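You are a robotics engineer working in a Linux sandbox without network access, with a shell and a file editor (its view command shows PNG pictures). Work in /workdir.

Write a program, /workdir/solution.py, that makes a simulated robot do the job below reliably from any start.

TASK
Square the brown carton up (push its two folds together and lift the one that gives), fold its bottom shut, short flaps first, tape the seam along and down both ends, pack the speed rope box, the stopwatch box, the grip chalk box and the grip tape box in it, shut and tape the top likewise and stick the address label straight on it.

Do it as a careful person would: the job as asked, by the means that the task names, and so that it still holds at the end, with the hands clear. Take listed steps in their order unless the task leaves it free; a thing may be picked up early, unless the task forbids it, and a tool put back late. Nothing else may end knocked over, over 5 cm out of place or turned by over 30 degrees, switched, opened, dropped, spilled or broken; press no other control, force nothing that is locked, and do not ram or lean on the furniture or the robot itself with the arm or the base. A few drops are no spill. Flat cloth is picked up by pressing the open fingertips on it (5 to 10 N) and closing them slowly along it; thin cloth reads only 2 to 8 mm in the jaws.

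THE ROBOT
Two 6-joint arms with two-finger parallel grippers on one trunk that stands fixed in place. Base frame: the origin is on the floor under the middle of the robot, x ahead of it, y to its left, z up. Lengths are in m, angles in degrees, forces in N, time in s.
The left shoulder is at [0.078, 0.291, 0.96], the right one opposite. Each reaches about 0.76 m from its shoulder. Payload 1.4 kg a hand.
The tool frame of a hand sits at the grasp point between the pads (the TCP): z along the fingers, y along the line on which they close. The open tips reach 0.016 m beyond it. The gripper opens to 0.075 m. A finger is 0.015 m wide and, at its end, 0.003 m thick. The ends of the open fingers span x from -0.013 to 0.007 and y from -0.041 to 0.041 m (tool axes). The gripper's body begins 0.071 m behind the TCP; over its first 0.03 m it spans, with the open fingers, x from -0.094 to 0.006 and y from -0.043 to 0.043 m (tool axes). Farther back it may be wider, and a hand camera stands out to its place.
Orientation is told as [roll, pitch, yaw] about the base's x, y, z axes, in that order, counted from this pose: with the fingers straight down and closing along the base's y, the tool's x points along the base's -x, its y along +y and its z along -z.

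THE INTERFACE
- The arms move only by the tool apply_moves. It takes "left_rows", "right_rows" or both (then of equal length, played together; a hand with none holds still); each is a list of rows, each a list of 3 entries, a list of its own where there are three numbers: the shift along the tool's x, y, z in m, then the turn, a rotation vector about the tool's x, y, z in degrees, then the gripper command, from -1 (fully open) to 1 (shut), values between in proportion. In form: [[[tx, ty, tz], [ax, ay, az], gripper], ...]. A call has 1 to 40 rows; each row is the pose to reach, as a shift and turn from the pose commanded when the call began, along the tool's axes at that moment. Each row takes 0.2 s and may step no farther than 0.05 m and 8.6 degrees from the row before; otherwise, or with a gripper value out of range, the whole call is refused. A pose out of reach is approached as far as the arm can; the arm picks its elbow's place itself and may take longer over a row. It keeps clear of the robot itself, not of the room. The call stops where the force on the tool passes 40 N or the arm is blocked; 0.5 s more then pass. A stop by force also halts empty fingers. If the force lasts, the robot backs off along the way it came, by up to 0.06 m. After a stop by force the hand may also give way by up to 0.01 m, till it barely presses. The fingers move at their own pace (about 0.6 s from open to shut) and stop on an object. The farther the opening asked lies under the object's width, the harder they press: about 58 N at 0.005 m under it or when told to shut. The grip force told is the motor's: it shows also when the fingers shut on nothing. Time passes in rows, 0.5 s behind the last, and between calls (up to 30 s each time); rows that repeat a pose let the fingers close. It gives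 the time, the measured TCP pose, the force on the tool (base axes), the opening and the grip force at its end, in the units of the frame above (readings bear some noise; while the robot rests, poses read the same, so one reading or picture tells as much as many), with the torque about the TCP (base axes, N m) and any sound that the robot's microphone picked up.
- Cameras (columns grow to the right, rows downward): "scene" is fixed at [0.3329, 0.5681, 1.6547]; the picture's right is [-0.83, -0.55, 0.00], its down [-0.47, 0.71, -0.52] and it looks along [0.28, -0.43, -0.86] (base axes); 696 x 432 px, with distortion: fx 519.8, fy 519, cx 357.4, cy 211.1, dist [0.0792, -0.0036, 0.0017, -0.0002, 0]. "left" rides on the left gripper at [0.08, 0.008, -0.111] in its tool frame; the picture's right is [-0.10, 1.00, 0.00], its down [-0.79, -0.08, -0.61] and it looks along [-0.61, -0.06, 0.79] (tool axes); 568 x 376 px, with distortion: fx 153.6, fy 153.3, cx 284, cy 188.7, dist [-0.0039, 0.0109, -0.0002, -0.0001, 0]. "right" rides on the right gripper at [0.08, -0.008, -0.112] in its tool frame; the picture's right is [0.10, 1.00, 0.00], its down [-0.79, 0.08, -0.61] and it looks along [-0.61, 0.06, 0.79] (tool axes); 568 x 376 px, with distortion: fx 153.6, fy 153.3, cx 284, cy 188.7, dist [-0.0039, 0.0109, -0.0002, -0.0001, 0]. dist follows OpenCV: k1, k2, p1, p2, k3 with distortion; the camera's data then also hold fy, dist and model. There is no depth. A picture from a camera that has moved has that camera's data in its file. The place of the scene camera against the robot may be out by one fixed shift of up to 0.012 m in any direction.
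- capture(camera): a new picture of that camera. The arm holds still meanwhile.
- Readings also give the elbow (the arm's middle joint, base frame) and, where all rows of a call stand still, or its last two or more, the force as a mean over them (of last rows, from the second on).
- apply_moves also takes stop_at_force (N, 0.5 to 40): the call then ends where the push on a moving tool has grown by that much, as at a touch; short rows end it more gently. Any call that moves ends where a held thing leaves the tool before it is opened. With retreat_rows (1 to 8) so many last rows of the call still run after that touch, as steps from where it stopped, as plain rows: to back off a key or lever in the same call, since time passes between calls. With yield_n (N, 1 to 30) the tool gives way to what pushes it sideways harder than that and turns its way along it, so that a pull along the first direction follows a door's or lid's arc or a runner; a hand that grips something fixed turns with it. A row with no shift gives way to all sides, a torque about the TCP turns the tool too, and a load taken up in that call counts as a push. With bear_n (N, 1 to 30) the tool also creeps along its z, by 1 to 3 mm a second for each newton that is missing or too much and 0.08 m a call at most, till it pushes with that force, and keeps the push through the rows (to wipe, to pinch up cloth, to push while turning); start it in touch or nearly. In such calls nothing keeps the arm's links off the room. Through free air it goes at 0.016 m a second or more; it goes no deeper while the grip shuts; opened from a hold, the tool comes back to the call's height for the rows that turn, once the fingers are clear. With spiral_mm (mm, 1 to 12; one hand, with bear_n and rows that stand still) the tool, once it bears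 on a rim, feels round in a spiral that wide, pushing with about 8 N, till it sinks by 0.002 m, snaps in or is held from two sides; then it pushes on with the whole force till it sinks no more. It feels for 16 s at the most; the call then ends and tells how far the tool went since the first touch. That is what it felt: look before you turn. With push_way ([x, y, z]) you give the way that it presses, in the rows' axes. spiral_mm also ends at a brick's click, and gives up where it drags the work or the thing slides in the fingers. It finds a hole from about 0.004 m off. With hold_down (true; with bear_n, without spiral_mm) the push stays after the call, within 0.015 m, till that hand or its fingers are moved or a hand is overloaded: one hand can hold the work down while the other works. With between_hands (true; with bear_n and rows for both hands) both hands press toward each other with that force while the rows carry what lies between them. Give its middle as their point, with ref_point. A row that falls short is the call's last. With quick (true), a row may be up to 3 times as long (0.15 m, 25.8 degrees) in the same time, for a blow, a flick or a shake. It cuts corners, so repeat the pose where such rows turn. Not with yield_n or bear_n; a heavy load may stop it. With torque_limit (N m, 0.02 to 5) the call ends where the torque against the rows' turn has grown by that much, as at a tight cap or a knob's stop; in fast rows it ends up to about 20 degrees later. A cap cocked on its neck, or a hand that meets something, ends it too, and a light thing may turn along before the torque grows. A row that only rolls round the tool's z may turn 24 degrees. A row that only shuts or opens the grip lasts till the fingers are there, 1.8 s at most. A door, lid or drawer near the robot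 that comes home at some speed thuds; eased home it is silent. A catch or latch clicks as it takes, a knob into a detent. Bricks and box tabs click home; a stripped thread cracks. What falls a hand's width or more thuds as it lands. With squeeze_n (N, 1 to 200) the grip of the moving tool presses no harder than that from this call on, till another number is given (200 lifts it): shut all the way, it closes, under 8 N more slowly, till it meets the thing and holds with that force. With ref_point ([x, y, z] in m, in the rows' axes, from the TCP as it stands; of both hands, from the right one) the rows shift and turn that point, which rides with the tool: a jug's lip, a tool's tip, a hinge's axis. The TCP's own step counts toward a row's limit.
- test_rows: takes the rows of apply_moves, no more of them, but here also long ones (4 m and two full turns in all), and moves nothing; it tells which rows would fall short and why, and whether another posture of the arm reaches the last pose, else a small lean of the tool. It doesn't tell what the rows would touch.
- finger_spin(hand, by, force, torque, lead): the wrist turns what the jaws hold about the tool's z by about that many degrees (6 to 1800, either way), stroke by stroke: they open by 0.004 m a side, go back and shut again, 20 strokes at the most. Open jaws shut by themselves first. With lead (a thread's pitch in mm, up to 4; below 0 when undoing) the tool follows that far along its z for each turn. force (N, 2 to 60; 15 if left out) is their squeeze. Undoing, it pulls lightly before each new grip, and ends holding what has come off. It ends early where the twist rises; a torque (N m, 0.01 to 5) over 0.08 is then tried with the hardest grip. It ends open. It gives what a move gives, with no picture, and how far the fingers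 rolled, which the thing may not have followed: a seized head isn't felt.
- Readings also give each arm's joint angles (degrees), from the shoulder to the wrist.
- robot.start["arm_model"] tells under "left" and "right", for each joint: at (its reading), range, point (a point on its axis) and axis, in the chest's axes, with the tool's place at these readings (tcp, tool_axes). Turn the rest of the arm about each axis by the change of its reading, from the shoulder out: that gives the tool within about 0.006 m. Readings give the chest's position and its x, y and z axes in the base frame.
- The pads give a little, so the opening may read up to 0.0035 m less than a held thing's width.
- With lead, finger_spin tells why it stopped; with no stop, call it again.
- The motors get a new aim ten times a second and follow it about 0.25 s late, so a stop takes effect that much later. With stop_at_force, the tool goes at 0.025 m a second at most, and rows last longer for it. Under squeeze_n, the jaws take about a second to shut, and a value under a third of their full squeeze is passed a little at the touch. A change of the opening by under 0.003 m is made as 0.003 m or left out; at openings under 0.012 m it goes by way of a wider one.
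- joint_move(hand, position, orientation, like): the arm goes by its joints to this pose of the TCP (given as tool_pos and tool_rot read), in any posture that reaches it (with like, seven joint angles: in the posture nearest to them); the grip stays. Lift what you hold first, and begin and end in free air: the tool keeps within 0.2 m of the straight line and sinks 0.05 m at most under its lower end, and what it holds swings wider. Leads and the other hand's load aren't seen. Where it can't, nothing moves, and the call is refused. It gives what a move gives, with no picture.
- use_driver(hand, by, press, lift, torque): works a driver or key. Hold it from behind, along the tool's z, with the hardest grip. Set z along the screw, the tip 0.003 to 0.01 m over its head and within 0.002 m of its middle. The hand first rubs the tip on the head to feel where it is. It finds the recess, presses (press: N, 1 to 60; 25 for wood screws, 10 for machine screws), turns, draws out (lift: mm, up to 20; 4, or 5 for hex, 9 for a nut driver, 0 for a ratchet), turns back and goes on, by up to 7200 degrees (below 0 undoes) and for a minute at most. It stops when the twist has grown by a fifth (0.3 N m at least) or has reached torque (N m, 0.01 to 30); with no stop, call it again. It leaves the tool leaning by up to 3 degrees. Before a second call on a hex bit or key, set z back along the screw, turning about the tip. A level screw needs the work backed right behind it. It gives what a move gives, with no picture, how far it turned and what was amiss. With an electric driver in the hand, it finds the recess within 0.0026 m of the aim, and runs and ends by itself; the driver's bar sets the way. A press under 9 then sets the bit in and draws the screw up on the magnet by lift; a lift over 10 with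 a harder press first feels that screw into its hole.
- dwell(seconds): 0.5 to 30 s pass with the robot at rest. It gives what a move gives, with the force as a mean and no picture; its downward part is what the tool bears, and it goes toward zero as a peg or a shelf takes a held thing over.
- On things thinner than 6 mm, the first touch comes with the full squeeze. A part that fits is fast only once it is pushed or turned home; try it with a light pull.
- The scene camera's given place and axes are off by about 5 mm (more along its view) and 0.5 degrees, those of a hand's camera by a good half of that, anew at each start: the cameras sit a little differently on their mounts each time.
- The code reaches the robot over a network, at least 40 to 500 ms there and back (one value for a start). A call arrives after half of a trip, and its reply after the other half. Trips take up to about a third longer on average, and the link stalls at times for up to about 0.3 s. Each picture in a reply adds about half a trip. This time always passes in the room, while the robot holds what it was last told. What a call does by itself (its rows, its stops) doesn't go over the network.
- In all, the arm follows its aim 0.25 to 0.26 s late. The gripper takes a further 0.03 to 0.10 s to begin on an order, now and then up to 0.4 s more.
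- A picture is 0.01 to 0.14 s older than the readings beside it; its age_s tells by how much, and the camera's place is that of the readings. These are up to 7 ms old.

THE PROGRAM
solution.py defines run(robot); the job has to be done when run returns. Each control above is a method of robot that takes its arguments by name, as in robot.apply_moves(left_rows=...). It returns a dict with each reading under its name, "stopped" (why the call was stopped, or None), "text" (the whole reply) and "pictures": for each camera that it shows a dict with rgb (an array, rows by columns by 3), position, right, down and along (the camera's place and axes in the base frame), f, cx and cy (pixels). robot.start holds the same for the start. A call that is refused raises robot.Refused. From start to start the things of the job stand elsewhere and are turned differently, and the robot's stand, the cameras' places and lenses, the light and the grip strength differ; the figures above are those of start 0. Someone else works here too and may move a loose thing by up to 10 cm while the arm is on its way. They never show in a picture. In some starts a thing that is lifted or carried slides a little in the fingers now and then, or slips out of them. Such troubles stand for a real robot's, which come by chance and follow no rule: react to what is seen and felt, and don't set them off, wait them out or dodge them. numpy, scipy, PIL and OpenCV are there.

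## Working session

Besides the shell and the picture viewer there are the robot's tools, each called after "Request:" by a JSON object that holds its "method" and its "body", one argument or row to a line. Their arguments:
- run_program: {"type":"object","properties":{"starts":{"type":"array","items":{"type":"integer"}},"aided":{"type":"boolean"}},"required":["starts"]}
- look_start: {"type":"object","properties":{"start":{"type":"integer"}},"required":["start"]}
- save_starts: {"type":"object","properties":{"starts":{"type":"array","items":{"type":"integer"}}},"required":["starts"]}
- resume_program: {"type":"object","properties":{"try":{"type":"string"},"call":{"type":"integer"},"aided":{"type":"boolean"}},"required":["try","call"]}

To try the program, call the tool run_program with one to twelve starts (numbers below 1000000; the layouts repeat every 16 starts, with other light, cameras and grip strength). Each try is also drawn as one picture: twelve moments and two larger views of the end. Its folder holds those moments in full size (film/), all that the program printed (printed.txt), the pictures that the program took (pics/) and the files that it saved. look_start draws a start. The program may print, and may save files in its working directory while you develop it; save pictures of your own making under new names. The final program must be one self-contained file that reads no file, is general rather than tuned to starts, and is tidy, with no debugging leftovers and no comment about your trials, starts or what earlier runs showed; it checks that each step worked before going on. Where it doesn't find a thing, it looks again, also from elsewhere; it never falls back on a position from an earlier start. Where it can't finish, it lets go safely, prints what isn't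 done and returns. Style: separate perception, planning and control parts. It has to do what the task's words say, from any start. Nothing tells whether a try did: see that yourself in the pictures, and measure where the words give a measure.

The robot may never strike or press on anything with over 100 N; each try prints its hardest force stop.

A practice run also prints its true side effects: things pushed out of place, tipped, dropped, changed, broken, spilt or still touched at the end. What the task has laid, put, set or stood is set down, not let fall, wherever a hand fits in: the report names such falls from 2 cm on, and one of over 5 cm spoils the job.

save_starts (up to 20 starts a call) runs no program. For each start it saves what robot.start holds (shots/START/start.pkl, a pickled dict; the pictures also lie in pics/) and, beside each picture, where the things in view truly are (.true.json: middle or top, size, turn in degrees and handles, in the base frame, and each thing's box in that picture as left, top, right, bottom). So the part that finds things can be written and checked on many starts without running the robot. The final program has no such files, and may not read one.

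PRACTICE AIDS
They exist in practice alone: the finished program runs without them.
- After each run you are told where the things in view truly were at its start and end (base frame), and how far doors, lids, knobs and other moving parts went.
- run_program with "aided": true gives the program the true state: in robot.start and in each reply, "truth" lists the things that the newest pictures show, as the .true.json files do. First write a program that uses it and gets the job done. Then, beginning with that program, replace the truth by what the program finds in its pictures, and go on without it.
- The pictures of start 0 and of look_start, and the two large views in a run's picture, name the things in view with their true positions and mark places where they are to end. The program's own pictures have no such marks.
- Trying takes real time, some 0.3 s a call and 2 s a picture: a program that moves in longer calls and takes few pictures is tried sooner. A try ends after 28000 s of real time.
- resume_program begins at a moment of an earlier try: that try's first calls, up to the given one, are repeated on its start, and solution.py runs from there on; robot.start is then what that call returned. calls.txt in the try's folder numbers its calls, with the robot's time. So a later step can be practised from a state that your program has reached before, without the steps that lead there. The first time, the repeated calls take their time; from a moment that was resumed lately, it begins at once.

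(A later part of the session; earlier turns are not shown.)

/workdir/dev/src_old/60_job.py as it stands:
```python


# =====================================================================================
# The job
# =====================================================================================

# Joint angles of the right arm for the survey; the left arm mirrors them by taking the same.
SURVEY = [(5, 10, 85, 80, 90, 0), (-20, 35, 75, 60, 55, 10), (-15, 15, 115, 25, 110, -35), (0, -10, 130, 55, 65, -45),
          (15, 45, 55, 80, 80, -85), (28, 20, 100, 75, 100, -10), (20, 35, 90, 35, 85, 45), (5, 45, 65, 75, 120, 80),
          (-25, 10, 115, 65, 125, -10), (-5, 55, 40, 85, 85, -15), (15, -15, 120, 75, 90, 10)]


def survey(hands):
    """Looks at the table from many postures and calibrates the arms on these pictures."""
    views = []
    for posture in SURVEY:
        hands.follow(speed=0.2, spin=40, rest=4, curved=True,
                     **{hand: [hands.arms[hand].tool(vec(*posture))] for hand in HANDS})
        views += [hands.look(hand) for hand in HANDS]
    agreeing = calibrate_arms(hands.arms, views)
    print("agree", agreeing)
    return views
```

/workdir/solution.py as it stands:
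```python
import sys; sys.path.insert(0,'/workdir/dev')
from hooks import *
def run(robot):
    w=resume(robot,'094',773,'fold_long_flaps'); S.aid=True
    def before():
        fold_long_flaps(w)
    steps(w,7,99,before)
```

```bash
cd /workdir; sed -n 308,442p dev/src/40_skills.py; cat dev/src/60_job.py
```

```text
    def turned(angle):
        pose = end_pinch(carton, wall, angle)
        return Way(pose, push=-4 * Z * (angle > 0), at=pose.local(carton.pose.at(-0.075, 0, 0.05)))

    worker.pinch("left", lambda _: end_pinch(carton, wall, start), 0.05 * (carton.hinge(wall).R @ rx(-start) @ Z) - 0.03 * along)
    if start < -10:
        hands.move("left", *[turned(angle) for angle in np.linspace(start, 0, 6)[1:]], spin=20, rest=2)
    if wall == 1:
        worker.things["carton"] = carton.folded({wall: max(start, 0)})
        worker.go(right=presser(carton) + 0.1 * Z)
        hands.move("right", presser(carton) + 0.03 * Z, presser(carton).pushing(-3 * Z), speed=0.06, rest=3)
    for angles in ((5, 10, 20), (30, 40), (50, 60, bend)):
        hands.move("left", *[turned(max(angle, start)) for angle in angles], spin=20, rest=3)
    if wall == 1:
        hands.move("right", presser(carton) + (0.02 * Z - 0.01 * across), presser(carton) + 0.08 * Z, speed=0.08)
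    if wall == 1 and worker.packed:
        push, bend = covering_push(carton), 92
        hands.move("right", push.way(65, gap=0.03), push.way(65), push.way(65, 0.3), speed=0.06, rest=2)
        worker.unpinch("left", -0.06 * along, (0.012,))
        hands.move("right", push.way(78, 0.38), push.way(92, 0.48), speed=0.04, rest=2)
        hands.move("right", push.way(70, 0.1), push.way(50), push.way(34), push.way(34, gap=0.02, beyond=0.04), speed=0.05)
    else:
        if wall == 1:
            hands.move("right", presser(carton) + (0.1 * Z - 0.15 * across), speed=0.08)
        hands.move("left", turned(bend - spring_back(worker, bend) + 4).pushing(FREE), spin=25, rest=2)
        worker.unpinch("left", 0.02 * Z - 0.055 * along, (0.012, 0.025))
    worker.things["carton"] = carton
    look_at_flaps(worker, {wall: bend - spring_back(worker, bend)})


def press_long_flaps(worker):
    hands, pushes = worker.hands, long_flap_pushes(worker.carton)
    start = min(worker.carton.upper[1::2]) - 3
    worker.go(**shifted(flaps_pushed(pushes, start, gap=0.015), 0.04 * Z))
    hands.together(flaps_pushed(pushes, start, gap=0.012), speed=0.06, rest=2)
    for angle, moment in ((start + 7, 0.1), (max(45, start + 15), 0.25), (60, 0.32), (75, 0.33), (92, 0.4)):
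        hands.together(flaps_pushed(pushes, angle, moment), speed=0.04)
    hands.together(flaps_pushed(pushes, 70), flaps_pushed(pushes, 50), speed=0.05)
    hands.together(shifted(flaps_pushed(pushes, 45, gap=0.03), 0.02 * Z))
    look_at_flaps(worker, {1: 48, 3: 48})


def fold_long_flaps(worker):
    for wall, least in ((1, 18), (3, 52 - spring_back(worker, 68))):
        worker.until(lambda: worker.carton.upper[wall] > least, lambda: turn_long_flap(worker, wall), "fold a long flap")


def sealing_needs(carton):
    taping = Taping(carton, GUN_TAPING_GRASP)
    first, second = [Taping.APPROACH[1], Taping.FIRST_HALF[-1]], [Taping.SECOND_HALF[1], Taping.LAST_WALL[-1], Taping.CUT[-1]]
    moments = taping.moments(second, steadying(carton)) + taping.moments(first, astride(carton, 90))
    moments += [{"left": Way(end_pinch(carton, 1, angle), SHUT), "right": presser(carton)} for angle in (0, 68)]
    moments += [{"left": Way(end_pinch(carton, wall, angle), SHUT)} for wall in (1, 3) for angle in (min(0, carton.upper[wall]), 68)]
    guns = [Gun(taping.way(*row).pose @ GUN_TAPING_GRASP.inverse()) for row in (Taping.APPROACH[0], Taping.APPROACH[1], Taping.LEAVE[0])]
    return [carton] + guns, moments


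def sealing_place(worker):
    return worker.carton.put(max(0.487, mat_front(worker) + 0.09), -0.065, -33)


def fold_bottom(worker):
    for hand, side in SIDE.items():
        worker.until(lambda: worker.carton.upper[1 - side] > 62, lambda: crease_short_flap(worker, hand), "fold a short flap")

    def pose_on(carton):
        return side_pinch(carton, "left", 3)

    def needs(carton):
        shapes, moments = sealing_needs(carton)
        return shapes, moments + [flaps_pushed(long_flap_pushes(carton), angle) for angle in (28, 92)] + [{"left": Way(pose_on(carton), SHUT)}]

    bring(worker, sealing_place(worker), needs, functools.partial(tow, hand="left", pose_on=pose_on, weight=0), (0, -5, 5, -10, 10), 1)
    fold_long_flaps(worker)
    worker.until(lambda: min(worker.carton.upper[1::2]) > 41, lambda: press_long_flaps(worker), "press the long flaps down")


def fold_top(worker):
    def needs(carton):
        shapes, moments = sealing_needs(carton)
        pushes, near = top_short_flap_pushes(carton), long_flap_pushes(carton)["right"]
        moments += [{"left": Way(end_pinch(carton, 1, 68), SHUT), "right": covering_push(carton).way(65)},
                    {"left": astride(carton, 35, True), "right": near.way(90)}, {"right": near.way(5)}]
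        return shapes, moments + [flaps_pushed(pushes, angle) for angle in (0, 128)] + [{"right": Way(towing_pinch(carton), SHUT)}]

    bring(worker, sealing_place(worker), needs, functools.partial(tow, hand="right", pose_on=towing_pinch, weight=2), (0, -5, 5, -10, 10), 1)
    worker.until(lambda: min(worker.carton.upper[::2]) > 50, lambda: press_top_short_flaps(worker), "fold the short flaps")
    fold_long_flaps(worker)


# =====================================================================================
# The job: taping
# =====================================================================================

GUN_JAWS, GUN_HANDLE = 0.06, 0.0217


def take_gun(worker, grasp):
    if "right" not in worker.cargo:
        worker.pick("right", "tape gun", Way(grasp, GUN_JAWS), GUN_HANDLE, 200, -(worker.things["tape gun"].pose @ grasp).R[:, 2])


def put_gun(worker, place):
    worker.carry("right", place, GUN_JAWS)
    worker.look("tape gun", hands=["right"], views=[worker.picture("right")])


def shift_gun(worker, place, what):
    def there():
        gun = worker.things["tape gun"]
        return gun is not None and gun.pose.gap(place.pose)[0] < 0.015 and gun.pose.gap(place.pose)[1] < 8

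    def act():
        take_gun(worker, GUN_CARRYING_GRASP)
        put_gun(worker, place)

    worker.until(there, act, what, 4)


def gun_needs(gun):
    grasps = (GUN_CARRYING_GRASP, GUN_TAPING_GRASP, GUN_TAPING_GRASP @ Pose(-0.09 * Z))
    return [gun], [{"right": Way(gun.pose @ grasp, GUN_JAWS)} for grasp in grasps]


def lay_gun_ready(worker):
    """Turns the gun on the table, so that the hand can take it the other way round."""
    gun, planner = worker.things["tape gun"], worker.planner
    if planner.merit("tape gun", gun, gun_needs) < 0.5:
        wish = gun.put(max(min(gun.pose.p[0], 0.46), mat_front(worker) + 0.08), min(gun.pose.p[1], mat_right(worker) - 0.14), 58)
        shift_gun(worker, planner.station("tape gun", wish, gun_needs, (0, -6, 6, -12, 12)), "lay the tape gun ready")


def holding_force(worker):
    return 21 if worker.packed else 16


# =====================================================================================
# The job as a whole
# =====================================================================================

STEPS = (("finding the things", Worker.survey), ("squaring the carton up", square_up), ("folding the bottom shut", fold_bottom),
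         ("taping the bottom", tape_seam), ("turning the carton over", turn_over), ("packing the boxes", pack),
         ("folding the top shut", fold_top), ("taping the top", tape_seam), ("putting the tape gun back", return_gun),
         ("sticking the label on", stick_label))


def run(robot):
    worker = Worker(robot)
    for k, (_, step) in enumerate(STEPS):
        try:
            step(worker)
        except (Failed, robot.Refused) as trouble:
            print(f"Stopped: {trouble}. Not done: {', '.join(what for what, _ in STEPS[k:])}.")
            break
    worker.finish()
```

```bash
cd /workdir; cat dev/src/30_control.py dev/src/35_worker.py
```

```text
# =====================================================================================
# Control: motion of the two hands
# =====================================================================================

class Hands:
    """Moves the hands along paths of true poses, making up for the joints' offsets, give and friction."""

    FRICTION, LOAD_FRICTION = vec(0.45, 0.33, 0.3, 0.75, 0.7, 0.75), 0.17
    STIFFNESS = np.radians(vec(80, 80, 80, 10, 10, 10))

    def __init__(self, robot):
        self.robot, self.reading, self.heard = robot, robot.start, []
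        self.arms = {hand: Arm(hand) for hand in HANDS}
        self.sent = {hand: self.read_pose(hand) for hand in HANDS}
        self.jaws = {hand: WIDE for hand in HANDS}
        self.load = {hand: None for hand in HANDS}
        self.aim, self.lead, self.trim, self.push = {}, {}, {}, {}
        for hand, arm in self.arms.items():
            arm.mount = arm.nominal_mount = self.sent[hand].inverse() @ Camera(robot.start["pictures"][hand]).pose
            self.aim_at_rest(hand)

    # ---- readings

    def call(self, control, **arguments):
        reply = getattr(self.robot, control)(**arguments)
        if "left_tool_pos" in reply:
            self.reading = reply
        self.heard += [word for line in re.findall(r"heard: (.*)", reply["text"]) for word in re.findall(r"\w+", line)]
        return reply

    def read_pose(self, hand):
        return Pose(self.reading[hand + "_tool_pos"], from_rpy(*self.reading[hand + "_tool_rot"]))

    def readings(self, hand):
        return np.delete(np.array(self.reading[hand + "_joint angles"], float), 2)

    def opening(self, hand):
        return self.reading[hand + "_width"]

    def torques(self, hand, angles, wrench):
        """The joints' torques that exert this wrench and bear what the hand carries."""
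        arm = self.arms[hand]
        if self.load[hand]:
            weight, centre = self.load[hand]
            wrench = wrench + weight * np.r_[Z, np.cross(arm.tool(angles).R @ centre, Z)]
        return arm.jacobian(angles).T @ wrench

    def angles(self, hand):
        """The joints' true angles."""
        arm = self.arms[hand]
        angles = self.readings(hand) + arm.offsets
        return angles - arm.FLEX * (arm.weight(angles) + self.torques(hand, angles, self.push[hand]))

    def pose(self, hand):
        """Where the tool truly is."""
        return self.arms[hand].tool(self.angles(hand))

    def target(self, hand):
        """Where the tool was last told to be."""
        return self.arms[hand].tool(self.aim[hand])

    def lag(self, hand):
        """By how much the fingertips fall short of their target."""
        return self.target(hand).at(TIP) - self.pose(hand).at(TIP)

    def exerted(self, hand):
        """The force that the tool exerts, from how far the joints are held back."""
        arm, angles = self.arms[hand], self.angles(hand)
        told = Arm(hand).solve(self.sent[hand]) - self.lead[hand] - self.trim[hand]
        torque = self.STIFFNESS * (told - self.readings(hand)) - self.torques(hand, angles, np.zeros(6))
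        J = arm.jacobian(angles)
        at_tip = J[:3] + np.cross(J[3:].T, arm.tool(angles).R @ TIP).T
        weight = 1 / (self.STIFFNESS * self.FRICTION + self.LOAD_FRICTION * abs(arm.weight(angles)))
        return np.linalg.lstsq(at_tip.T * weight[:, None], torque * weight, rcond=None)[0]

    def picture(self, hand):
        """A view from a hand's camera, with the robot's own parts marked in it."""
        view, arm, other = View(self.call("capture", camera=hand)["pictures"][hand], hand), self.arms[hand], OTHER[hand]
        view.angles, view.pose = self.angles(hand) - arm.offsets, self.pose(hand) @ arm.mount
        view.hidden = gripper_mask(view, arm, self.opening(hand))
        own = arm_balls(arm, self.angles(hand), self.opening(hand))[-11:]
        view.mark_robot(np.vstack([own, arm_balls(self.arms[other], self.angles(other), self.opening(other))]))
        return view

    # ---- motion

    def aim_at_rest(self, hand):
        self.lead[hand], self.trim[hand], self.push[hand] = np.zeros((3, 6))
        self.aim[hand] = self.angles(hand)

    def order(self, hand, angles, wrench):
        """The readings to ask for, friction aside, to stand at these angles with this wrench; and the friction there."""
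        arm, torques = self.arms[hand], self.torques(hand, angles, wrench)
        borne = arm.weight(angles) + torques
        return (angles - arm.offsets + arm.FLEX * borne + torques / self.STIFFNESS,
                self.FRICTION + self.LOAD_FRICTION * abs(borne) / self.STIFFNESS)

    def play(self, tracks, rest=1, **options):
        """Plays tracks of (angles, jaws, wrench), one entry a row, for one hand or both together."""
        rows = {}
        for hand, track in tracks.items():
            arm, lead, trim = self.arms[hand], self.lead[hand], self.trim[hand]
            last, rows[hand] = self.order(hand, self.aim[hand], self.push[hand])[0], []
            for angles, jaws, wrench in track + track[-1:] * rest:
                order, friction = self.order(hand, angles, wrench)
                lead = np.clip(lead + 6 * (order - last), -friction, friction)
                trim, last = trim * np.exp(-abs(order - last) / 12), order
                rows[hand].append((arm.nominal(np.clip(order + lead + trim, arm.LOW + 0.3, arm.HIGH - 0.3)), jaws))
            self.aim[hand], self.lead[hand], self.trim[hand], self.push[hand] = angles, lead, trim, wrench
        steps, last = [], {hand: self.sent[hand] for hand in tracks}
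        for row in zip(*rows.values()):
            gaps = np.array([last[hand].gap(pose) for hand, (pose, _) in zip(tracks, row)])
            parts = int((gaps / (0.048, 8.3)).max()) + 1
            steps += [{hand: (last[hand].blend(pose, k / parts), jaws) for hand, (pose, jaws) in zip(tracks, row)}
                      for k in range(1, parts + 1)]
            last = {hand: pose for hand, (pose, _) in zip(tracks, row)}
        for begin in range(0, len(steps), 40):
            self.send(steps[begin:begin + 40], options)

    def send(self, steps, options):
        arguments = {}
        for hand in steps[0]:
            back = self.sent[hand].inverse()
            moves = [(back @ step[hand][0], step[hand][1]) for step in steps]
            arguments[hand + "_rows"] = [[move.p.tolist(), rotvec(move.R).tolist(), float(np.clip(1 - 2 * jaws / WIDE, -1, 1))]
                                         for move, jaws in moves]
            self.sent[hand], self.jaws[hand] = steps[-1][hand]
        reply = self.call("apply_moves", **arguments, **options)
        if reply["stopped"] or "out of reach" in reply["text"]:
            for hand in HANDS:
                self.resync(hand)
            raise Failed(reply["stopped"] or "a pose was out of reach")

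    def resync(self, hand):
        """Makes the commanded pose known again after a call that ended early."""
        pose = self.read_pose(hand)
        with contextlib.suppress(self.robot.Refused):
            self.call("joint_move", hand=hand, position=pose.p.tolist(), orientation=to_rpy(pose.R).tolist(),
                      like=list(self.reading[hand + "_joint angles"]))
        self.sent[hand] = pose
        self.aim_at_rest(hand)

    def follow(self, speed=0.12, spin=30.0, rest=1, curved=False, options=None, **paths):
        """Moves through waypoints (poses or Ways), given per hand; both hands keep in step.

        Legs are straight, or with `curved` straight in joint space."""
        tracks = {hand: [] for hand in paths}
        state = {hand: (self.target(hand), self.aim[hand], self.jaws[hand], self.push[hand]) for hand in paths}
        for ways in zip(*paths.values()):
            goal, count = {}, 1
            for hand, way in zip(paths, ways):
                way = way if isinstance(way, Way) else Way(way)
                before, angles_before, jaws, wrench_before = state[hand]
                pose = way.pose_for(self.arms[hand]) if way.pose else before
                angles = self.reach(hand, pose) if way.pose else angles_before
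                wrench = wrench_before if way.push is None else np.r_[way.push, np.cross(pose.R @ way.at, way.push)]
                goal[hand] = (pose, angles, jaws if way.jaws is None else way.jaws, wrench)
                distance, angle = before.gap(pose)
                seconds = max(distance / speed, angle / spin, abs(angles - angles_before).max() / (1.5 * spin),
                              np.linalg.norm((wrench - wrench_before)[:3]) / 12)
                count = max(count, int(np.ceil(seconds / 0.2 - 1e-3)))
            for hand in paths:
                (a, qa, _, wa), (b, qb, jaws, wb) = state[hand], goal[hand]
                tracks[hand] += [(qa + t * (qb - qa) if curved or a is b else self.reach(hand, a.blend(b, t)),
                                  jaws, wa + t * (wb - wa)) for t in np.arange(1, count + 1) / count]
            state = goal
        for hand, track in tracks.items():
            (before, _, _), (angles, jaws, wrench) = ([(self.aim[hand], 0, 0)] + track)[-2:]
            track[-1:-1] = [(before + t * (angles - before), jaws, wrench) for t in (0.6, 0.88) if rest]
        self.play(tracks, rest, **(options or {}))

    def reach(self, hand, pose):
        angles = self.arms[hand].solve(pose)
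        if self.arms[hand].margin(angles) < -4:
            raise Failed(f"the {hand} hand cannot reach {np.round(pose.p, 3).tolist()}")
        return angles

    def move(self, hand, *waypoints, **settings):
        self.follow(**{hand: waypoints}, **settings)

    def together(self, *moments, **settings):
        """Moves through moments, each of which gives the waypoints of the hands by name."""
        self.follow(**{hand: [moment[hand] for moment in moments] for hand in moments[0]}, **settings)

    def shift(self, hand, by, **settings):
        self.move(hand, self.arms[hand].eased(self.target(hand) + by), **settings)

    def settle(self, *hands):
        """In free air, trims away what the hands are off their targets."""
        for _ in range(3):
            off = [hand for hand in hands if np.linalg.norm(self.lag(hand)) > 0.002]
            if not off:
                return
            for hand in off:
                error, friction = self.aim[hand] - self.angles(hand), self.order(hand, self.aim[hand], self.push[hand])[1]
                way, astray = np.sign(error), abs(error) > 0.12
                ahead = np.clip(way * (self.lead[hand] + self.trim[hand] + error), 0.8 * friction, friction + 1.5)
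                self.lead[hand] = np.where(astray, way * friction, self.lead[hand])
                self.trim[hand] = np.where(astray, way * (ahead - friction), self.trim[hand])
            self.follow(**{hand: [Way()] for hand in off})

    def set_jaws(self, hand, *openings):
        self.move(hand, *[Way(jaws=opening) for opening in openings], rest=3)

    def grip(self, hand, squeeze):
        """Shuts the jaws with this force and returns the opening at which they stopped."""
        self.move(hand, Way(jaws=SHUT), rest=6, options={"squeeze_n": squeeze})
        return self.opening(hand)


# =====================================================================================
# Control: going about, looking, taking and setting down
# =====================================================================================

# Joint angles for the survey, the same for both arms.
SURVEY = [(5, 10, 85, 80, 90, 0), (-20, 35, 75, 60, 55, 10), (-15, 15, 115, 25, 110, -35), (0, -10, 130, 55, 65, -45),
          (15, 45, 55, 80, 80, -85), (28, 20, 100, 75, 100, -10), (20, 35, 90, 35, 85, 45), (5, 45, 65, 75, 120, 80),
          (-25, 10, 115, 65, 125, -10), (-5, 55, 40, 85, 85, -15), (15, -15, 120, 75, 90, 10), (-15, 10, 85, 65, 90, 0)]


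class Cargo:
    """A thing in the jaws, in the tool's frame, with the opening that it gave and the place that it was taken from."""

    def __init__(self, name, origin, grasp, width):
        self.name, self.origin, self.width = name, origin, width
        self.thing = origin.but(pose=grasp.inverse())

    @property
    def grasp(self):
        return self.thing.pose.inverse()


class Worker:
    """Joins eyes, plans and hands, and keeps what is known of the things."""

    def __init__(self, robot):
        self.hands, self.things = Hands(robot), {}
        self.planner = Planner(self.hands.arms, self.things)
        self.cargo, self.pinching, self.first_seen, self.packed = {}, set(), {}, {}
        self.lens, self.neutral = {}, {}

    @property
    def carton(self):
        return self.things["carton"]

    def idle(self, hand):
        return hand not in self.cargo and hand not in self.pinching and not self.hands.push[hand].any()

    def until(self, done, act, what, tries=3):
        """Acts until it is seen to be done; picks itself up after mishaps."""
        for _ in range(tries):
            if done():
                return
            try:
                act()
            except Failed as mishap:
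                print(f"While trying to {what}: {mishap}")
                self.recover()
        if not done():
            raise Failed(f"could not {what}")

    def recover(self):
        """Takes the hands off everything but what they still carry, and looks at the carton anew."""
        for hand in HANDS:
            if hand in self.cargo and not self.holds(hand):
                self.release(hand, self.cargo[hand].origin.put(*self.hands.pose(hand).p[:2], self.cargo[hand].origin.pose.yaw))
            with contextlib.suppress(Failed):
                self.back_off(hand)
        self.look("carton", *self.carton.likely_upsets(), flaps=self.carton.loose_flaps())

    def back_off(self, hand):
        hands = self.hands
        hands.move(hand, Way(push=FREE))
        if hand not in self.cargo:
            hands.load[hand] = None
            self.pinching.discard(hand)
            if hands.opening(hand) > 0.001:
                hands.set_jaws(hand, min(WIDE, hands.opening(hand) + 0.012))
        tool = hands.target(hand)
        if tool.p[2] < 0.98:
            hands.move(hand, Way(tool) + (0.05 * Z - 0.03 * tool.R[:, 2]), speed=0.06)

    # ---- free motion

    def limbs(self):
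        hands = self.hands
        return {hand: Limb(hands.arms[hand], hands.aim[hand], hands.jaws[hand] if hand not in self.cargo else self.cargo[hand].width,
                           thing_balls(self.cargo[hand].thing) if hand in self.cargo else NOTHING) for hand in HANDS}

    def go(self, **ways):
        """Takes the hands through free air to these waypoints; an idle hand makes room."""
        hands = self.hands
        goals = {hand: hands.reach(hand, way.pose_for(hands.arms[hand])) for hand, way in ways.items()}
        limbs = self.limbs()
        plan, slack = self.planner.routes(limbs, goals)
        for hand in set(HANDS) - set(ways):
            crowded = apart(limbs[hand].balls(), limbs[OTHER[hand]].at(goals[OTHER[hand]]).balls()) < 0.06
            if (slack < 0 or crowded) and self.idle(hand) and abs(limbs[hand].angles - PARK).max() > 1:
                roomy = self.planner.routes(limbs, {hand: PARK, **goals})
                plan, slack = roomy if roomy[1] > min(slack, 0) - 0.005 else (plan, slack)
        if slack < -0.035:
            raise Failed("there is no free way for the hands")
        for hand, postures in plan:
            path = [Way(hands.arms[hand].tool(posture), push=FREE) for posture in postures]
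            jaws = ways[hand].jaws if hand in ways and hand not in self.cargo else None
            hands.move(hand, *path, Way(jaws=jaws), curved=True, speed=0.12 if hand in self.cargo else 0.2, spin=40, rest=2)

    def take_posture(self, **postures):
        self.go(**{hand: Way(self.hands.arms[hand].tool(posture)) for hand, posture in postures.items()})

    def park(self, *hands):
        self.take_posture(**dict.fromkeys(hands, PARK))

    # ---- looking

    def survey(self):
        """Looks at the table from many postures, calibrates the arms and finds all things."""
        hands, views = self.hands, []
        for posture in SURVEY:
            hands.follow(speed=0.2, spin=40, rest=4, curved=True, **{hand: [hands.arms[hand].tool(vec(*posture))] for hand in HANDS})
            views += [hands.picture(hand) for hand in HANDS]
        self.stock(views)

    def stock(self, views):
        for view in views:
            self.lens[view.name] = copy.copy(view)
            self.lens[view.name].clear_to = np.where(view.hidden, 0, 9).astype(np.float32)
        for hand in HANDS:
            self.neutral[hand] = np.median(np.vstack([view.table_tints() for view in views if view.name == hand]), 0)
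        for view in views:
            view.balance(self.neutral[view.name])
        self.things.update(take_stock(self.hands.arms, views))
        for hand in HANDS:
            self.hands.aim_at_rest(hand)
        self.first_seen = dict(self.things)

    def picture(self, hand):
        view = self.hands.picture(hand)
        view.balance(self.neutral[hand])
        return view

    def view(self, hand, points, hiding, earlier=()):
        """A picture of these points; an idle hand first goes where it sees them well, and otherwise than the earlier views."""
        if self.idle(hand):
            limbs = self.limbs()
            posture = self.planner.lookout(limbs[hand], limbs[OTHER[hand]], self.lens[hand], points, hiding, [v.pose.p for v in earlier])
            if posture is not limbs[hand].angles:
                self.take_posture(**{hand: posture})
        return self.picture(hand)

    def in_sight(self, name):
        """All other things that may hide the named one."""
        return self.planner.others(name) + [cargo.thing.but(pose=self.hands.pose(hand) @ cargo.thing.pose)
                                            for hand, cargo in self.cargo.items() if cargo.name != name]

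    def look(self, name, *guesses, hands=HANDS, views=(), flaps=None):
        """Finds a thing anew, at one of the guesses or around the first, and looks again from elsewhere until it has."""
        guesses, views = guesses or (self.things[name],), list(views)
        self.things[name] = guesses[0]
        for extent, turns in ((0.12, 30), (0.12, 30), (0.2, 90), (0.35, 180)):
            known = self.in_sight(name)
            for hand in hands if not views or extent > 0.12 else ():
                views.append(self.view(hand, guesses[0].corners(), hulls(known), views))
            found = self.identify(name, guesses, views, known, extent, turns, flaps)
            if found:
                self.things[name] = found
                return found
            views, hands = (views, HANDS) if extent > 0.12 else ([], hands)
        raise Failed(f"the {name} is nowhere to be seen")

    def identify(self, name, guesses, views, known, extent, turns, flaps):
        found = recognise(guesses, views, known, extent, turns)
        return fit_carton(found, views, known, flaps or {}) if found and name == "carton" else found

    def confirm(self, name, *hands):
        """Makes sure, from where the hands are about to take hold, that the thing has not been moved."""
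        before, poses = self.things[name], [self.hands.target(hand) for hand in hands]
        found = self.look(name, hands=hands, views=[self.picture(hand) for hand in hands])
        distance, angle = found.pose.gap(before.pose)
        if distance > 0.015 or angle > 10:
            raise Failed(f"the {name} has been moved")
        if any(pose.gap(self.hands.target(hand))[0] > 0.001 for hand, pose in zip(hands, poses)):
            self.go(**{hand: Way(pose) for hand, pose in zip(hands, poses)})
        return found

    def check_cargo(self, hand, views):
        """Takes over how the thing lies in the jaws, and returns the grasp."""
        cargo = self.cargo[hand]
        found = fit_in_hand(cargo.thing, self.hands.pose(hand), views, hulls(self.in_sight(cargo.name)))
        if not self.holds(hand):
            raise Failed(f"the {cargo.name} has slipped out of the fingers")
        if found.support > found.SUPPORT:
            cargo.thing = found
        return cargo.grasp

    def sees_tape(self):
        self.look("carton", flaps={1: (40, 90), 3: (40, 90)})
        return min(self.carton.upper[1::2]) > 75

    def look_inside(self, name):
        box = self.things.pop(name)
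        self.things[name] = None
        self.packed[name] = box

    def finish(self):
        self.park(*HANDS)

    # ---- taking and setting down

    def holds(self, hand):
        return self.hands.opening(hand) > 0.5 * self.cargo[hand].width

    def descend(self, hand, pose, back):
        """Brings the hand exactly to a pose, from this far back."""
        hands = self.hands
        hands.move(hand, Way(pose) + back, rest=2)
        hands.settle(hand)
        hands.move(hand, pose, speed=0.05, rest=2)
        if np.linalg.norm(hands.lag(hand)) > 0.009:
            raise Failed("the fingers met something")

    def pick(self, hand, name, grasp, width, squeeze, back=Z):
        """Takes hold of a thing; the grasp is a waypoint in its frame."""
        self.go(**{hand: Way(self.things[name].pose @ grasp.pose, grasp.jaws) + 0.09 * back})
        thing = self.confirm(name, hand)
        self.descend(hand, thing.pose @ grasp.pose, 0.04 * back)
        opening = self.hands.grip(hand, squeeze)
        if not width - 0.005 < opening < width + 0.012:
            raise Failed(f"the fingers did not get hold of the {name}")
        self.cargo[hand], self.things[name] = Cargo(name, thing, grasp.pose, opening), None
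        self.hands.load[hand] = thing.WEIGHT, grasp.pose.local(thing.CENTRE_OF_MASS)

    def release(self, hand, thing):
        self.things[self.cargo.pop(hand).name], self.hands.load[hand] = thing, None

    def set_down(self, hand, thing, jaws):
        """Lowers what the hand holds from just above this place, lets go of it and rises."""
        hands, pose = self.hands, thing.pose @ self.cargo[hand].grasp
        hands.move(hand, pose + 0.002 * Z, speed=0.05, rest=2)
        self.release(hand, thing)
        hands.move(hand, pose, Way(jaws=jaws), rest=4)
        hands.move(hand, Way(pose) + 0.07 * Z)

    def carry(self, hand, thing, jaws):
        """Carries what the hand holds to this place, low over the table, and sets it down."""
        self.hands.shift(hand, 0.03 * Z)
        self.go(**{hand: Way(thing.pose @ self.cargo[hand].grasp) + 0.03 * Z})
        self.set_down(hand, thing, jaws)

    def pinch(self, hand, pose_on, back, jaws=0.05, squeeze=30):
        """Takes hold of a flap at pose_on(carton)."""
        self.go(**{hand: Way(pose_on(self.carton), jaws) + back})
        self.hands.move(hand, pose_on(self.carton), speed=0.06, rest=2)
        self.close_on_flap(hand, squeeze)

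    def close_on_flap(self, hand, squeeze, widest=0.01):
        self.pinching.add(hand)
        if not 0.001 < self.hands.grip(hand, squeeze) < widest:
            raise Failed("the fingers did not get hold of the flap")

    def unpinch(self, hand, away, openings=(0.015, 0.03)):
        self.hands.move(hand, *[Way(jaws=opening, push=FREE) for opening in openings], rest=2)
        self.pinching.discard(hand)
        self.hands.shift(hand, away, speed=0.08)
```

```bash
cd /workdir; dev/m.sh 773 807 095; cat dev/m.sh; cat dev/hooks.py; cat dev/r.sh
```

```text
774 turn_lo:313 l [0 -2 4] F[0 -1 0] w49.8 | [.476,-.154,.772] y150 t90 btf=-77 ftf=-62 ltf=67 lw=90 rtf=68
775 turn_lo:313 l [1 -1 0] F[1 -1 0] w49.8 | [.476,-.154,.772] y150 t90 btf=-77 ftf=-62 ltf=67 lw=90 rtf=68
776 turn_lo:313 l [1 -1 2] F[0 0 0] w3.0 | [.476,-.154,.772] y150 t90 btf=-76 ftf=-62 ltf=67 lw=90 rtf=68
777 turn_lo:315 l [1 4 -2] F[0 1 0] w3.0 | [.478,-.157,.774] y151 t90 ftf=-62 ltf=67 lw=90 rtf=68
778 turn_lo:318 r [-1 -3 -1] F[0 0 0] w74.7 | [.478,-.157,.774] y151 t90 ftf=-62 ltf=67 lw=90 rtf=68
779 turn_lo:319 r [4 0 4] F[0 0 -2] w74.7 | [.478,-.157,.773] y150 t90 ftf=-62 ltf=94 lw=90 rtf=95
780 turn_lo:321 l [3 3 1] F[1 0 -4] w3.0 | [.478,-.156,.772] y151 t90 btf=21 ftf=-62 ltf=94 lw=90 rtf=95
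781 turn_lo:321 l [3 3 2] F[2 0 -5] w3.0 | [.478,-.156,.772] y151 t90 btf=42 ftf=-62 ltf=95 lw=90 rtf=95
782 turn_lo:321 l [4 2 4] F[2 0 -4] w3.0 | [.478,-.156,.772] y151 t90 btf=69 ftf=-62 ltf=95 lw=90 rtf=95
783 turn_lo:323 r [2 0 3] F[0 0 0] w74.7 | [.478,-.156,.772] y151 t90 btf=69 ftf=-62 ltf=88 lw=90 rtf=88
784 turn_lo:326 r [6 3 9] F[-1 -2 -3] | [.478,-.156,.772] y151 t90 btf=71 ftf=-62 ltf=88 lw=90 rtf=89
785 turn_lo:327 l [4 2 7] F[2 0 -1] w12.0 | [.475,-.159,.772] y150 t90 btf=76 ftf=-62 ltf=89 lw=90 rtf=89
786 turn_lo:327 l [-1 0 0] F[0 0 -1] w12.0 | [.469,-.16,.772] y149 t90 btf=79 ftf=-62 ltf=89 lw=90 rtf=89
787 turn_lo:328 r [12 2 0] F[2 1 -10] | [.469,-.16,.772] y149 t90 btf=90 ftf=-62 ltf=90 lw=90 rtf=90
788 turn_lo:329 r [-2 -1 4] F[0 0 0] | [.469,-.16,.772] y149 t90 btf=27 ftf=-62 ltf=83 lw=90 rtf=84
789 look_at:235 l [1 3 0] F[-1 1 1] w12.0 | [.469,-.16,.772] y149 t90 btf=27 ftf=-62 ltf=83 lw=90 rtf=84
791 look_at:235 r [3 0 10] F[-1 0 1] | [.469,-.16,.772] y149 t90 btf=27 ftf=-62 ltf=83 lw=90 rtf=84
793 turn_lo:313 r [9 1 8] F[0 0 4] | [.469,-.16,.772] y149 t90 btf=27 ftf=-62 ltf=83 lw=90 rtf=84
794 turn_lo:313 l [6 5 4] F[2 0 -1] w50.1 | [.469,-.16,.772] y149 t90 btf=27 ftf=-62 ltf=83 rtf=84
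795 turn_lo:313 l [-1 1 -1] F[0 0 -1] w50.1 | [.469,-.16,.772] y149 t90 btf=27 ftf=-62 ltf=83 lw=90 rtf=84
796 turn_lo:313 l [-1 0 3] F[-1 1 0] w3.0 | [.469,-.16,.772] y149 t90 btf=26 ftf=-62 ltf=83 lw=90 rtf=84
797 turn_lo:315 l [1 0 3] F[1 -1 -1] w3.0 | [.468,-.159,.772] y148 t90 btf=26 ftf=-2 ltf=83 lw=90 rtf=84
798 turn_lo:321 l [-2 1 2] F[-3 2 -2] w3.0 | [.469,-.16,.772] y149 t90 btf=26 ftf=20 ltf=83 lw=90 rtf=84
799 turn_lo:321 l [0 -1 2] F[0 -1 -4] w3.0 | [.468,-.159,.772] y148 t90 btf=25 ftf=40 ltf=86 lw=90 rtf=86
800 turn_lo:321 l [0 -1 2] F[0 0 -3] w3.0 | [.468,-.158,.772] y149 t90 btf=25 ftf=67 ltf=88 lw=90 rtf=88
801 turn_lo:333 l [2 1 1] F[1 0 -1] w3.0 | [.469,-.158,.772] y149 t90 btf=25 ftf=14 ltf=83 lw=90 rtf=83
802 turn_lo:334 l [0 0 2] F[-1 1 1] w25.5 | [.469,-.158,.772] y149 t90 btf=25 ftf=13 ltf=83 lw=90 rtf=83
803 turn_lo:334 l [0 1 0] F[0 0 0] w25.5 | [.469,-.158,.772] y149 t90 btf=25 ftf=13 ltf=83 lw=90 rtf=83
805 look_at:235 r [5 -2 7] F[-1 -2 3] | [.469,-.158,.772] y149 t90 btf=25 ftf=13 ltf=83 lw=90 rtf=83
807 act:498 r [3 0 -3] F[0 0 -1] | [.469,-.158,.772] y149 t90 btf=25 ftf=13 ltf=83 lw=90 rtf=83
#!/bin/bash
# m.sh first last [run]: moves between these calls
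d=$(ls -d /workdir/runs/${3:-}*/ | tail -1)
awk -v a=$1 -v b=$2 '$1>=a && $1<=b' $d/moves.txt | sed -E 's/ [0-9]+s ([a-z_]{1,7})[a-z_]*:/ \1:/; s/\[ +/[/g; s/ +/ /g; s/ w0\.0//g; s/ (bw|rw)=[-0-9]+//g; s/ [a-z]{3}=-?[01]\b//g; s/lag//g; s/, /,/g; s/([^0-9])0\.([0-9]{1,3})/\1.\2/g' | cut -c1-170
"""tracing, checkpoints and truth for real runs. solution.py: from hooks import *; def run(robot): full(robot)"""
import sys,zlib,inspect,traceback; sys.path.insert(0,'/workdir/dev')
from dk import *
from sv import gauge
from scipy.optimize import least_squares
class S: n=0; TR={}; G=Pose(FREE); top=False; depth=0; w=None; aid=False; log=None; looks=0; verbose=False
def say(*a):
    if S.log is None: S.log=open('trace.txt','a')
    print(*a,file=S.log,flush=True)
def note(o):
    for t in o.get('truth',[]): S.TR[t['name'].replace('brown carton','C')]=dict(t,n=S.n)
_call=Hands.call
def call(s,control,**k):
    try: o=_call(s,control,**k)
    except s.robot.Refused as e: S.n+=1; say('   !! REFUSED',S.n,control,e); raise
    S.n+=1; note(o)
    extra=[l for l in o["text"].split("\n") if l and not l.startswith(('left_','right_','chest','clock','taken','stops so far')) and 'joints allow' not in l]
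    if extra or o.get('stopped'): say('   !!',S.n,control,o.get('stopped'),str(extra)[:300])
    if control=='apply_moves':
        f=sys._getframe(1)
        while f and not f.f_code.co_filename.endswith('40_skills.py'): f=f.f_back
        who=f'{f.f_code.co_name}:{f.f_lineno}' if f else '?'
        with open('moves.txt','a') as g:
            print(S.n,f"{s.reading['clock']:.0f}s",who,*[f"{h[0]} lag{np.round(s.lag(h)*1e3).astype(int)} F{np.round(s.exerted(h)).astype(int)} w{s.opening(h)*1e3:.1f}" for h in HANDS if h+'_rows' in k],brief(),file=g)
    return o
Hands.call=call
def fresh(): return {k:t for k,t in S.TR.items() if t['n']==S.n}
def true_gun_in_hand(w):
    t=fresh().get('red tape gun'); c=w and w.cargo.get('right')
    if not t or not c or c.name!='tape gun': return None
    tool=w.hands.pose('right'); P=tool@c.thing.pose; a,b=P.local(S.G.at(t['centre'])),P.local(S.G.at(t['handles'][0])); d=a-b
    return c.thing.but(pose=c.thing.pose@Pose((a[0]+0.002,0,a[2]-0.002),ry(-atand(d[2],d[0]))))
def gun_text():
    g=true_gun_in_hand(S.w)
    if not g: return ''
    d=GUN_TAPING_GRASP@g.pose if abs(g.pose.R[1,1]-GUN_TAPING_GRASP.R[1,1])<1 else GUN_CARRYING_GRASP@g.pose
    return f" gun{np.round((d.at(GUN_TAPING_GRASP.p)-GUN_TAPING_GRASP.p)*1e3).astype(int)} r{rotvec(d.R)[1]:.0f} t{fresh()['red tape gun']['tilt']} "
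def brief():
    T=fresh(); c=T.get('C')
    return '| '+gun_text()+(f"{c['centre']} y{c['yaw']:.0f} t{c['tilt']} " if c else '')+' '.join(f"{''.join(w[0] for w in k.split()[1:])}={t['now']:.0f}" for k,t in sorted(T.items()) if 'now' in t and (('top' in k)==S.top or k=='C left wall'))
WALL={'right':0,'back':1,'left':2,'front':3}
def true_carton(est,T,G,top):
    if top: est=Carton(est.pose@Pose(FREE,ry(180)),180-est.shear)
    fl=[(WALL[k.split()[1]],1 if 'bottom' in k else -1,t) for k,t in T.items() if k.startswith('C ') and k.endswith('flap')]
    if len(fl)<2: return None
    sh=[t['now'] if 'back' not in k else 180-t['now'] for k,t in T.items() if k.startswith('C ') and k.endswith('wall')]
    shear=max(3.4,np.mean(sh)) if sh else est.shear
    def res(x,R0):
        c=Carton(Pose(est.pose.p+x[:3],rotation(x[3:]*500)@R0),shear); r=[]
        for w,e,t in fl:
            h=c.hinge(w); r+=[*(h.at(Z*c.HINGE[w]*(e-1))-G.at(t['pivot'])),*(0.05*(-e*h.R[:,0]-G.R@t['axis']))]
        return r
    best=min(((least_squares(res,np.zeros(6),args=(R0,)),R0) for R0 in (est.pose.R,rx(90)@est.pose.R,ry(90)@est.pose.R)),key=lambda a:a[0].cost); x,R0=best[0].x,best[1]
    up=[np.nan]*4; lo=[np.nan]*4
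    for w,e,t in fl: (up if e>0 else lo)[w]=t['now']
    c=Carton(Pose(est.pose.p+x[:3],rotation(x[3:]*500)@R0),shear,up,lo)
    if top: m=lambda a:[a[2],a[1],a[0],a[3]]; c=Carton(c.pose@Pose(FREE,ry(180)),180-shear,m(lo),m(up))
    return c.but(res=np.sqrt(2*best[0].cost/len(fl)))
def true_thing(name,est,T,G,top):
    if name=='carton': return true_carton(est,T,G,top)
    t=T.get({'tape gun':'red tape gun','label feeder':'address label'}.get(name,name))
    if t is None: return None
    P=G@Pose(t['centre'],rz(t['yaw']))
    if name=='label feeder': P=P@Pose(FREE,rz(90))@Pose((0.044,0,-0.0385))
    if name=='address label': P=P@Pose(FREE,rz(90))
    if name in Box.KINDS or name=='address label':
        if abs(wrap(P.yaw-est.pose.yaw))>90: P=P@Pose(FREE,rz(180))
    if name in Box.KINDS:
        size=Box.KINDS[name][1]; est=est.but(size=size[[0,2,1]] if 60<t['tilt']<120 else size)
    return est.but(pose=P,tilt=t['tilt'])
def tell(t):
    s=f"({t.pose.p[0]:.3f},{t.pose.p[1]:.3f},{t.pose.p[2]:.3f}) y{t.pose.yaw:.0f}"
    if isinstance(t,Carton): s+=f" zz{t.pose.R[2,2]:.1f} sh{t.shear:.0f} up["+' '.join(f'{a:.0f}' for a in t.upper)+']'
    return s
def compare(f,t):
    if t is None: return 'no truth'
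    d=(f.pose.p-t.pose.p)*1e3; r=rotvec(f.pose.R@t.pose.R.T); s=f"ERR {d[0]:.0f},{d[1]:.0f},{d[2]:.0f} y{r[2]:.1f} t{np.hypot(*r[:2]):.0f}"
    if isinstance(f,Carton): s+=f" sh{f.shear-t.shear:.0f} up["+' '.join(f'{a-b:.0f}' for a,b in zip(f.upper,t.upper))+']'
    elif t.tilt: s+=f' TILT {t.tilt}'
    if isinstance(f,Box) and f.size[1]!=t.size[1]: s+=' WRONGFORM'
    return s
def dump(kind,*a):
    os.makedirs('looks',exist_ok=True)
    def strip(o):
        if isinstance(o,View): o=copy.copy(o); o.cache={}
        return [strip(x) for x in o] if type(o) is list else o
    open(f'looks/{S.n:04}_{kind}.pkl','wb').write(zlib.compress(pickle.dumps(([strip(x) for x in a],fresh_all(),S.G,S.top)),1))
def fresh_all(): return {k:t for k,t in S.TR.items() if t['n']>=S.moved}
S.moved=0
_send=Hands.send
def send(s,*a):
    try: return _send(s,*a)
    finally:
        if any(s.push[h].any() for h in HANDS) or S.w and (S.w.cargo or S.w.pinching): S.moved=S.n
Hands.send=send
def load(f): return pickle.loads(zlib.decompress(open(f,'rb').read()))
_identify=Worker.identify
def identify(w,name,guesses,views,*a):
    t0=time.process_time(); f=_identify(w,name,guesses,views,*a); dump('id',name,list(guesses),views,*a)
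    T=fresh_all(); t=true_thing(name,f or guesses[0],T,S.G,S.top)
    say(' '*S.depth+f"  ~{S.n} {name} {len(views)}v",'NOT FOUND' if f is None else f"{tell(f)} sup{f.support:.2f} {compare(f,t)}",f'{time.process_time()-t0:.1f}s','' if f or not t else 'true '+tell(t))
    if S.aid and t is not None:
        g=f or guesses[0]
        if name=='carton': t=t.but(upper=tuple(b if np.isnan(a) else min(a,90) for a,b in zip(t.upper,g.upper)),lower=g.lower,pose=g.put(*t.pose.p[:2],g.pose.yaw-rotvec(g.pose.R@t.pose.R.T)[2]).pose)
        return t
    return f
Worker.identify=identify
_cargo=Worker.check_cargo
def check_cargo(w,hand,views):
    c=w.cargo[hand]; tool=w.hands.pose(hand); before=c.thing; dump('cargo',c.name,c.thing,tool,views,w.in_sight(c.name))
    try:
        g=_cargo(w,hand,views); t=S.aid and true_gun_in_hand(w)
        if t: say('      true gun vs fit',np.round(c.thing.pose.local(t.pose.p)*1e3),np.round(rotvec(c.thing.pose.R.T@t.pose.R))); c.thing=t; g=c.grasp
        return g
    finally:
        t=fresh_all().get({'tape gun':'red tape gun'}.get(c.name,c.name)); d=c.thing.pose.p-before.pose.p
        say(' '*S.depth+f"  ~{S.n} cargo {c.name} moved {np.round(d*1e3)} {np.round(rotvec(c.thing.pose.R@before.pose.R.T))} sup{getattr(c.thing,'support',0):.2f}",
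            '' if not t else f"ERR(tool) {np.round((c.thing.pose.p-tool.local(S.G.at(t['centre'])))*1e3)} tilt {t['tilt']} mine {math.degrees(math.acos(np.clip((tool@c.thing.pose).R[2,2],-1,1))):.0f}")
Worker.check_cargo=check_cargo
_stock=Worker.stock
def stock(w,views):
    dump('stock',views,w.hands.arms); _stock(w,views)
    pickle.dump(w.lens,open('lens.pkl','wb')); W=w.things
    if 'C' in S.TR:
        o=things(S.TR); o['tape gun']=o.get('gun'); o['label feeder']=o.get('feeder'); N_=[n for n in ['carton','tape gun',*Box.KINDS] if W.get(n) and o.get(n)]
        S.G=gauge([W[n] for n in N_],[o[n] for n in N_])
        for n,f in W.items(): say('   ',n,f and tell(f),compare(f,true_thing(n,f,S.TR,S.G,False)) if f and o.get(n) else '')
Worker.stock=stock
def checkpoint(w,name):
    H=w.hands; keep=H.robot,H.reading,w.lens; H.robot=None; H.reading={k:v for k,v in H.reading.items() if k not in('pictures','truth')}; w.lens=None
    with open('states.pkl','ab') as f: pickle.dump((S.n,name,pickle.dumps((w,S.TR,S.G,S.top,S.moved))),f)
    H.robot,H.reading,w.lens=keep
def traced(f,name):
    @functools.wraps(f)
    def g(w,*a,**k):
        checkpoint(w,name); say(' '*S.depth+f"{S.n} {w.hands.reading['clock']:.0f}s {name}",*[x if isinstance(x,(str,int)) else tell(x) for x in a if isinstance(x,(str,int,Thing))]); S.depth+=1
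        try: return f(w,*a,**k)
        except Failed as e: say(' '*S.depth+f'{S.n} FAILED in {name}: {e}'); raise
        finally: S.depth-=1
    return g
QUIET={'spring_back','holding_force','mat_front','mat_right','glide_poses','box_at','look_at_flaps','sealing_place','tumbling_place','take_by_the_sides','leave_the_sides','bring'}
for n,f in list(sol.__dict__.items()):
    if inspect.isfunction(f) and f.__code__.co_filename.endswith('40_skills.py') and f.__code__.co_varnames[:1]==('worker',) and n not in QUIET and not n.endswith('_needs'):
        sol.__dict__[n]=globals()[n]=traced(f,n)
for n in ('recover','finish','survey'): setattr(Worker,n,traced(getattr(Worker,n),n))
sol.STEPS=tuple((a,getattr(sol,f.__name__,None) or getattr(Worker,f.__name__)) for a,f in sol.STEPS)
_turned=sol.turn_over
def _print(*a): say('   PRINT',*a)
sol.print=lambda *a:(print(*a),_print(*a))
_to=sol.turned_over
def _turned_over(c):
    if sys._getframe(1).f_code.co_name=='turn_over': S.top=True
    return _to(c)
sol.turned_over=_turned_over
def restore(run,n,name=None):
    d=sorted(glob.glob(f'/workdir/runs/{run}*'))[-1]; f=open(d+'/states.pkl','rb')
    while True:
        k,nm,b=pickle.load(f)
        if k==n and name in(None,nm): break
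    w,S.TR,S.G,S.top,S.moved=pickle.loads(b); S.n=n; S.w=w; w.lens=pickle.load(open(d+'/lens.pkl','rb'))
    return w
def resume(robot,run,n,name=None):
    w=restore(run,n,name); H=w.hands; H.robot=robot; pickle.dump(w.lens,open('lens.pkl','wb'))
    if 'left_tool_pos' in robot.start:
        gap=max(H.read_pose(h).gap(Pose(robot.start[h+'_tool_pos'],from_rpy(*robot.start[h+'_tool_rot'])))[0] for h in HANDS)
        assert gap<0.004,f'wrong call {gap}'
    return w
def steps(w,first=0,last=99,before=None):
    try:
        if before: before()
        for what,step in sol.STEPS[first:last]: step(w)
        print('DONE')
    except (Failed,w.hands.robot.Refused) as e: sol.print('STOPPED',e); return
    except Exception: say(traceback.format_exc()); raise
    if last>=len(sol.STEPS): w.finish()
    else: checkpoint(w,'end'); say(S.n,'end')
def begin(robot):
    note(robot.start); S.w=Worker(robot); return S.w
def full(robot,last=99): steps(begin(robot),0,last)
#!/bin/bash
# r.sh run call first_step [last_step] [name] [before-code]
cat > /workdir/solution.py <<F
import sys; sys.path.insert(0,'/workdir/dev')
from hooks import *
def run(robot):
    w=resume(robot,'$1',$2,${5:-None}); S.aid=${AID:-False}
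    def before():
        ${6:-pass}
    steps(w,$3,${4:-99},before)
F
```

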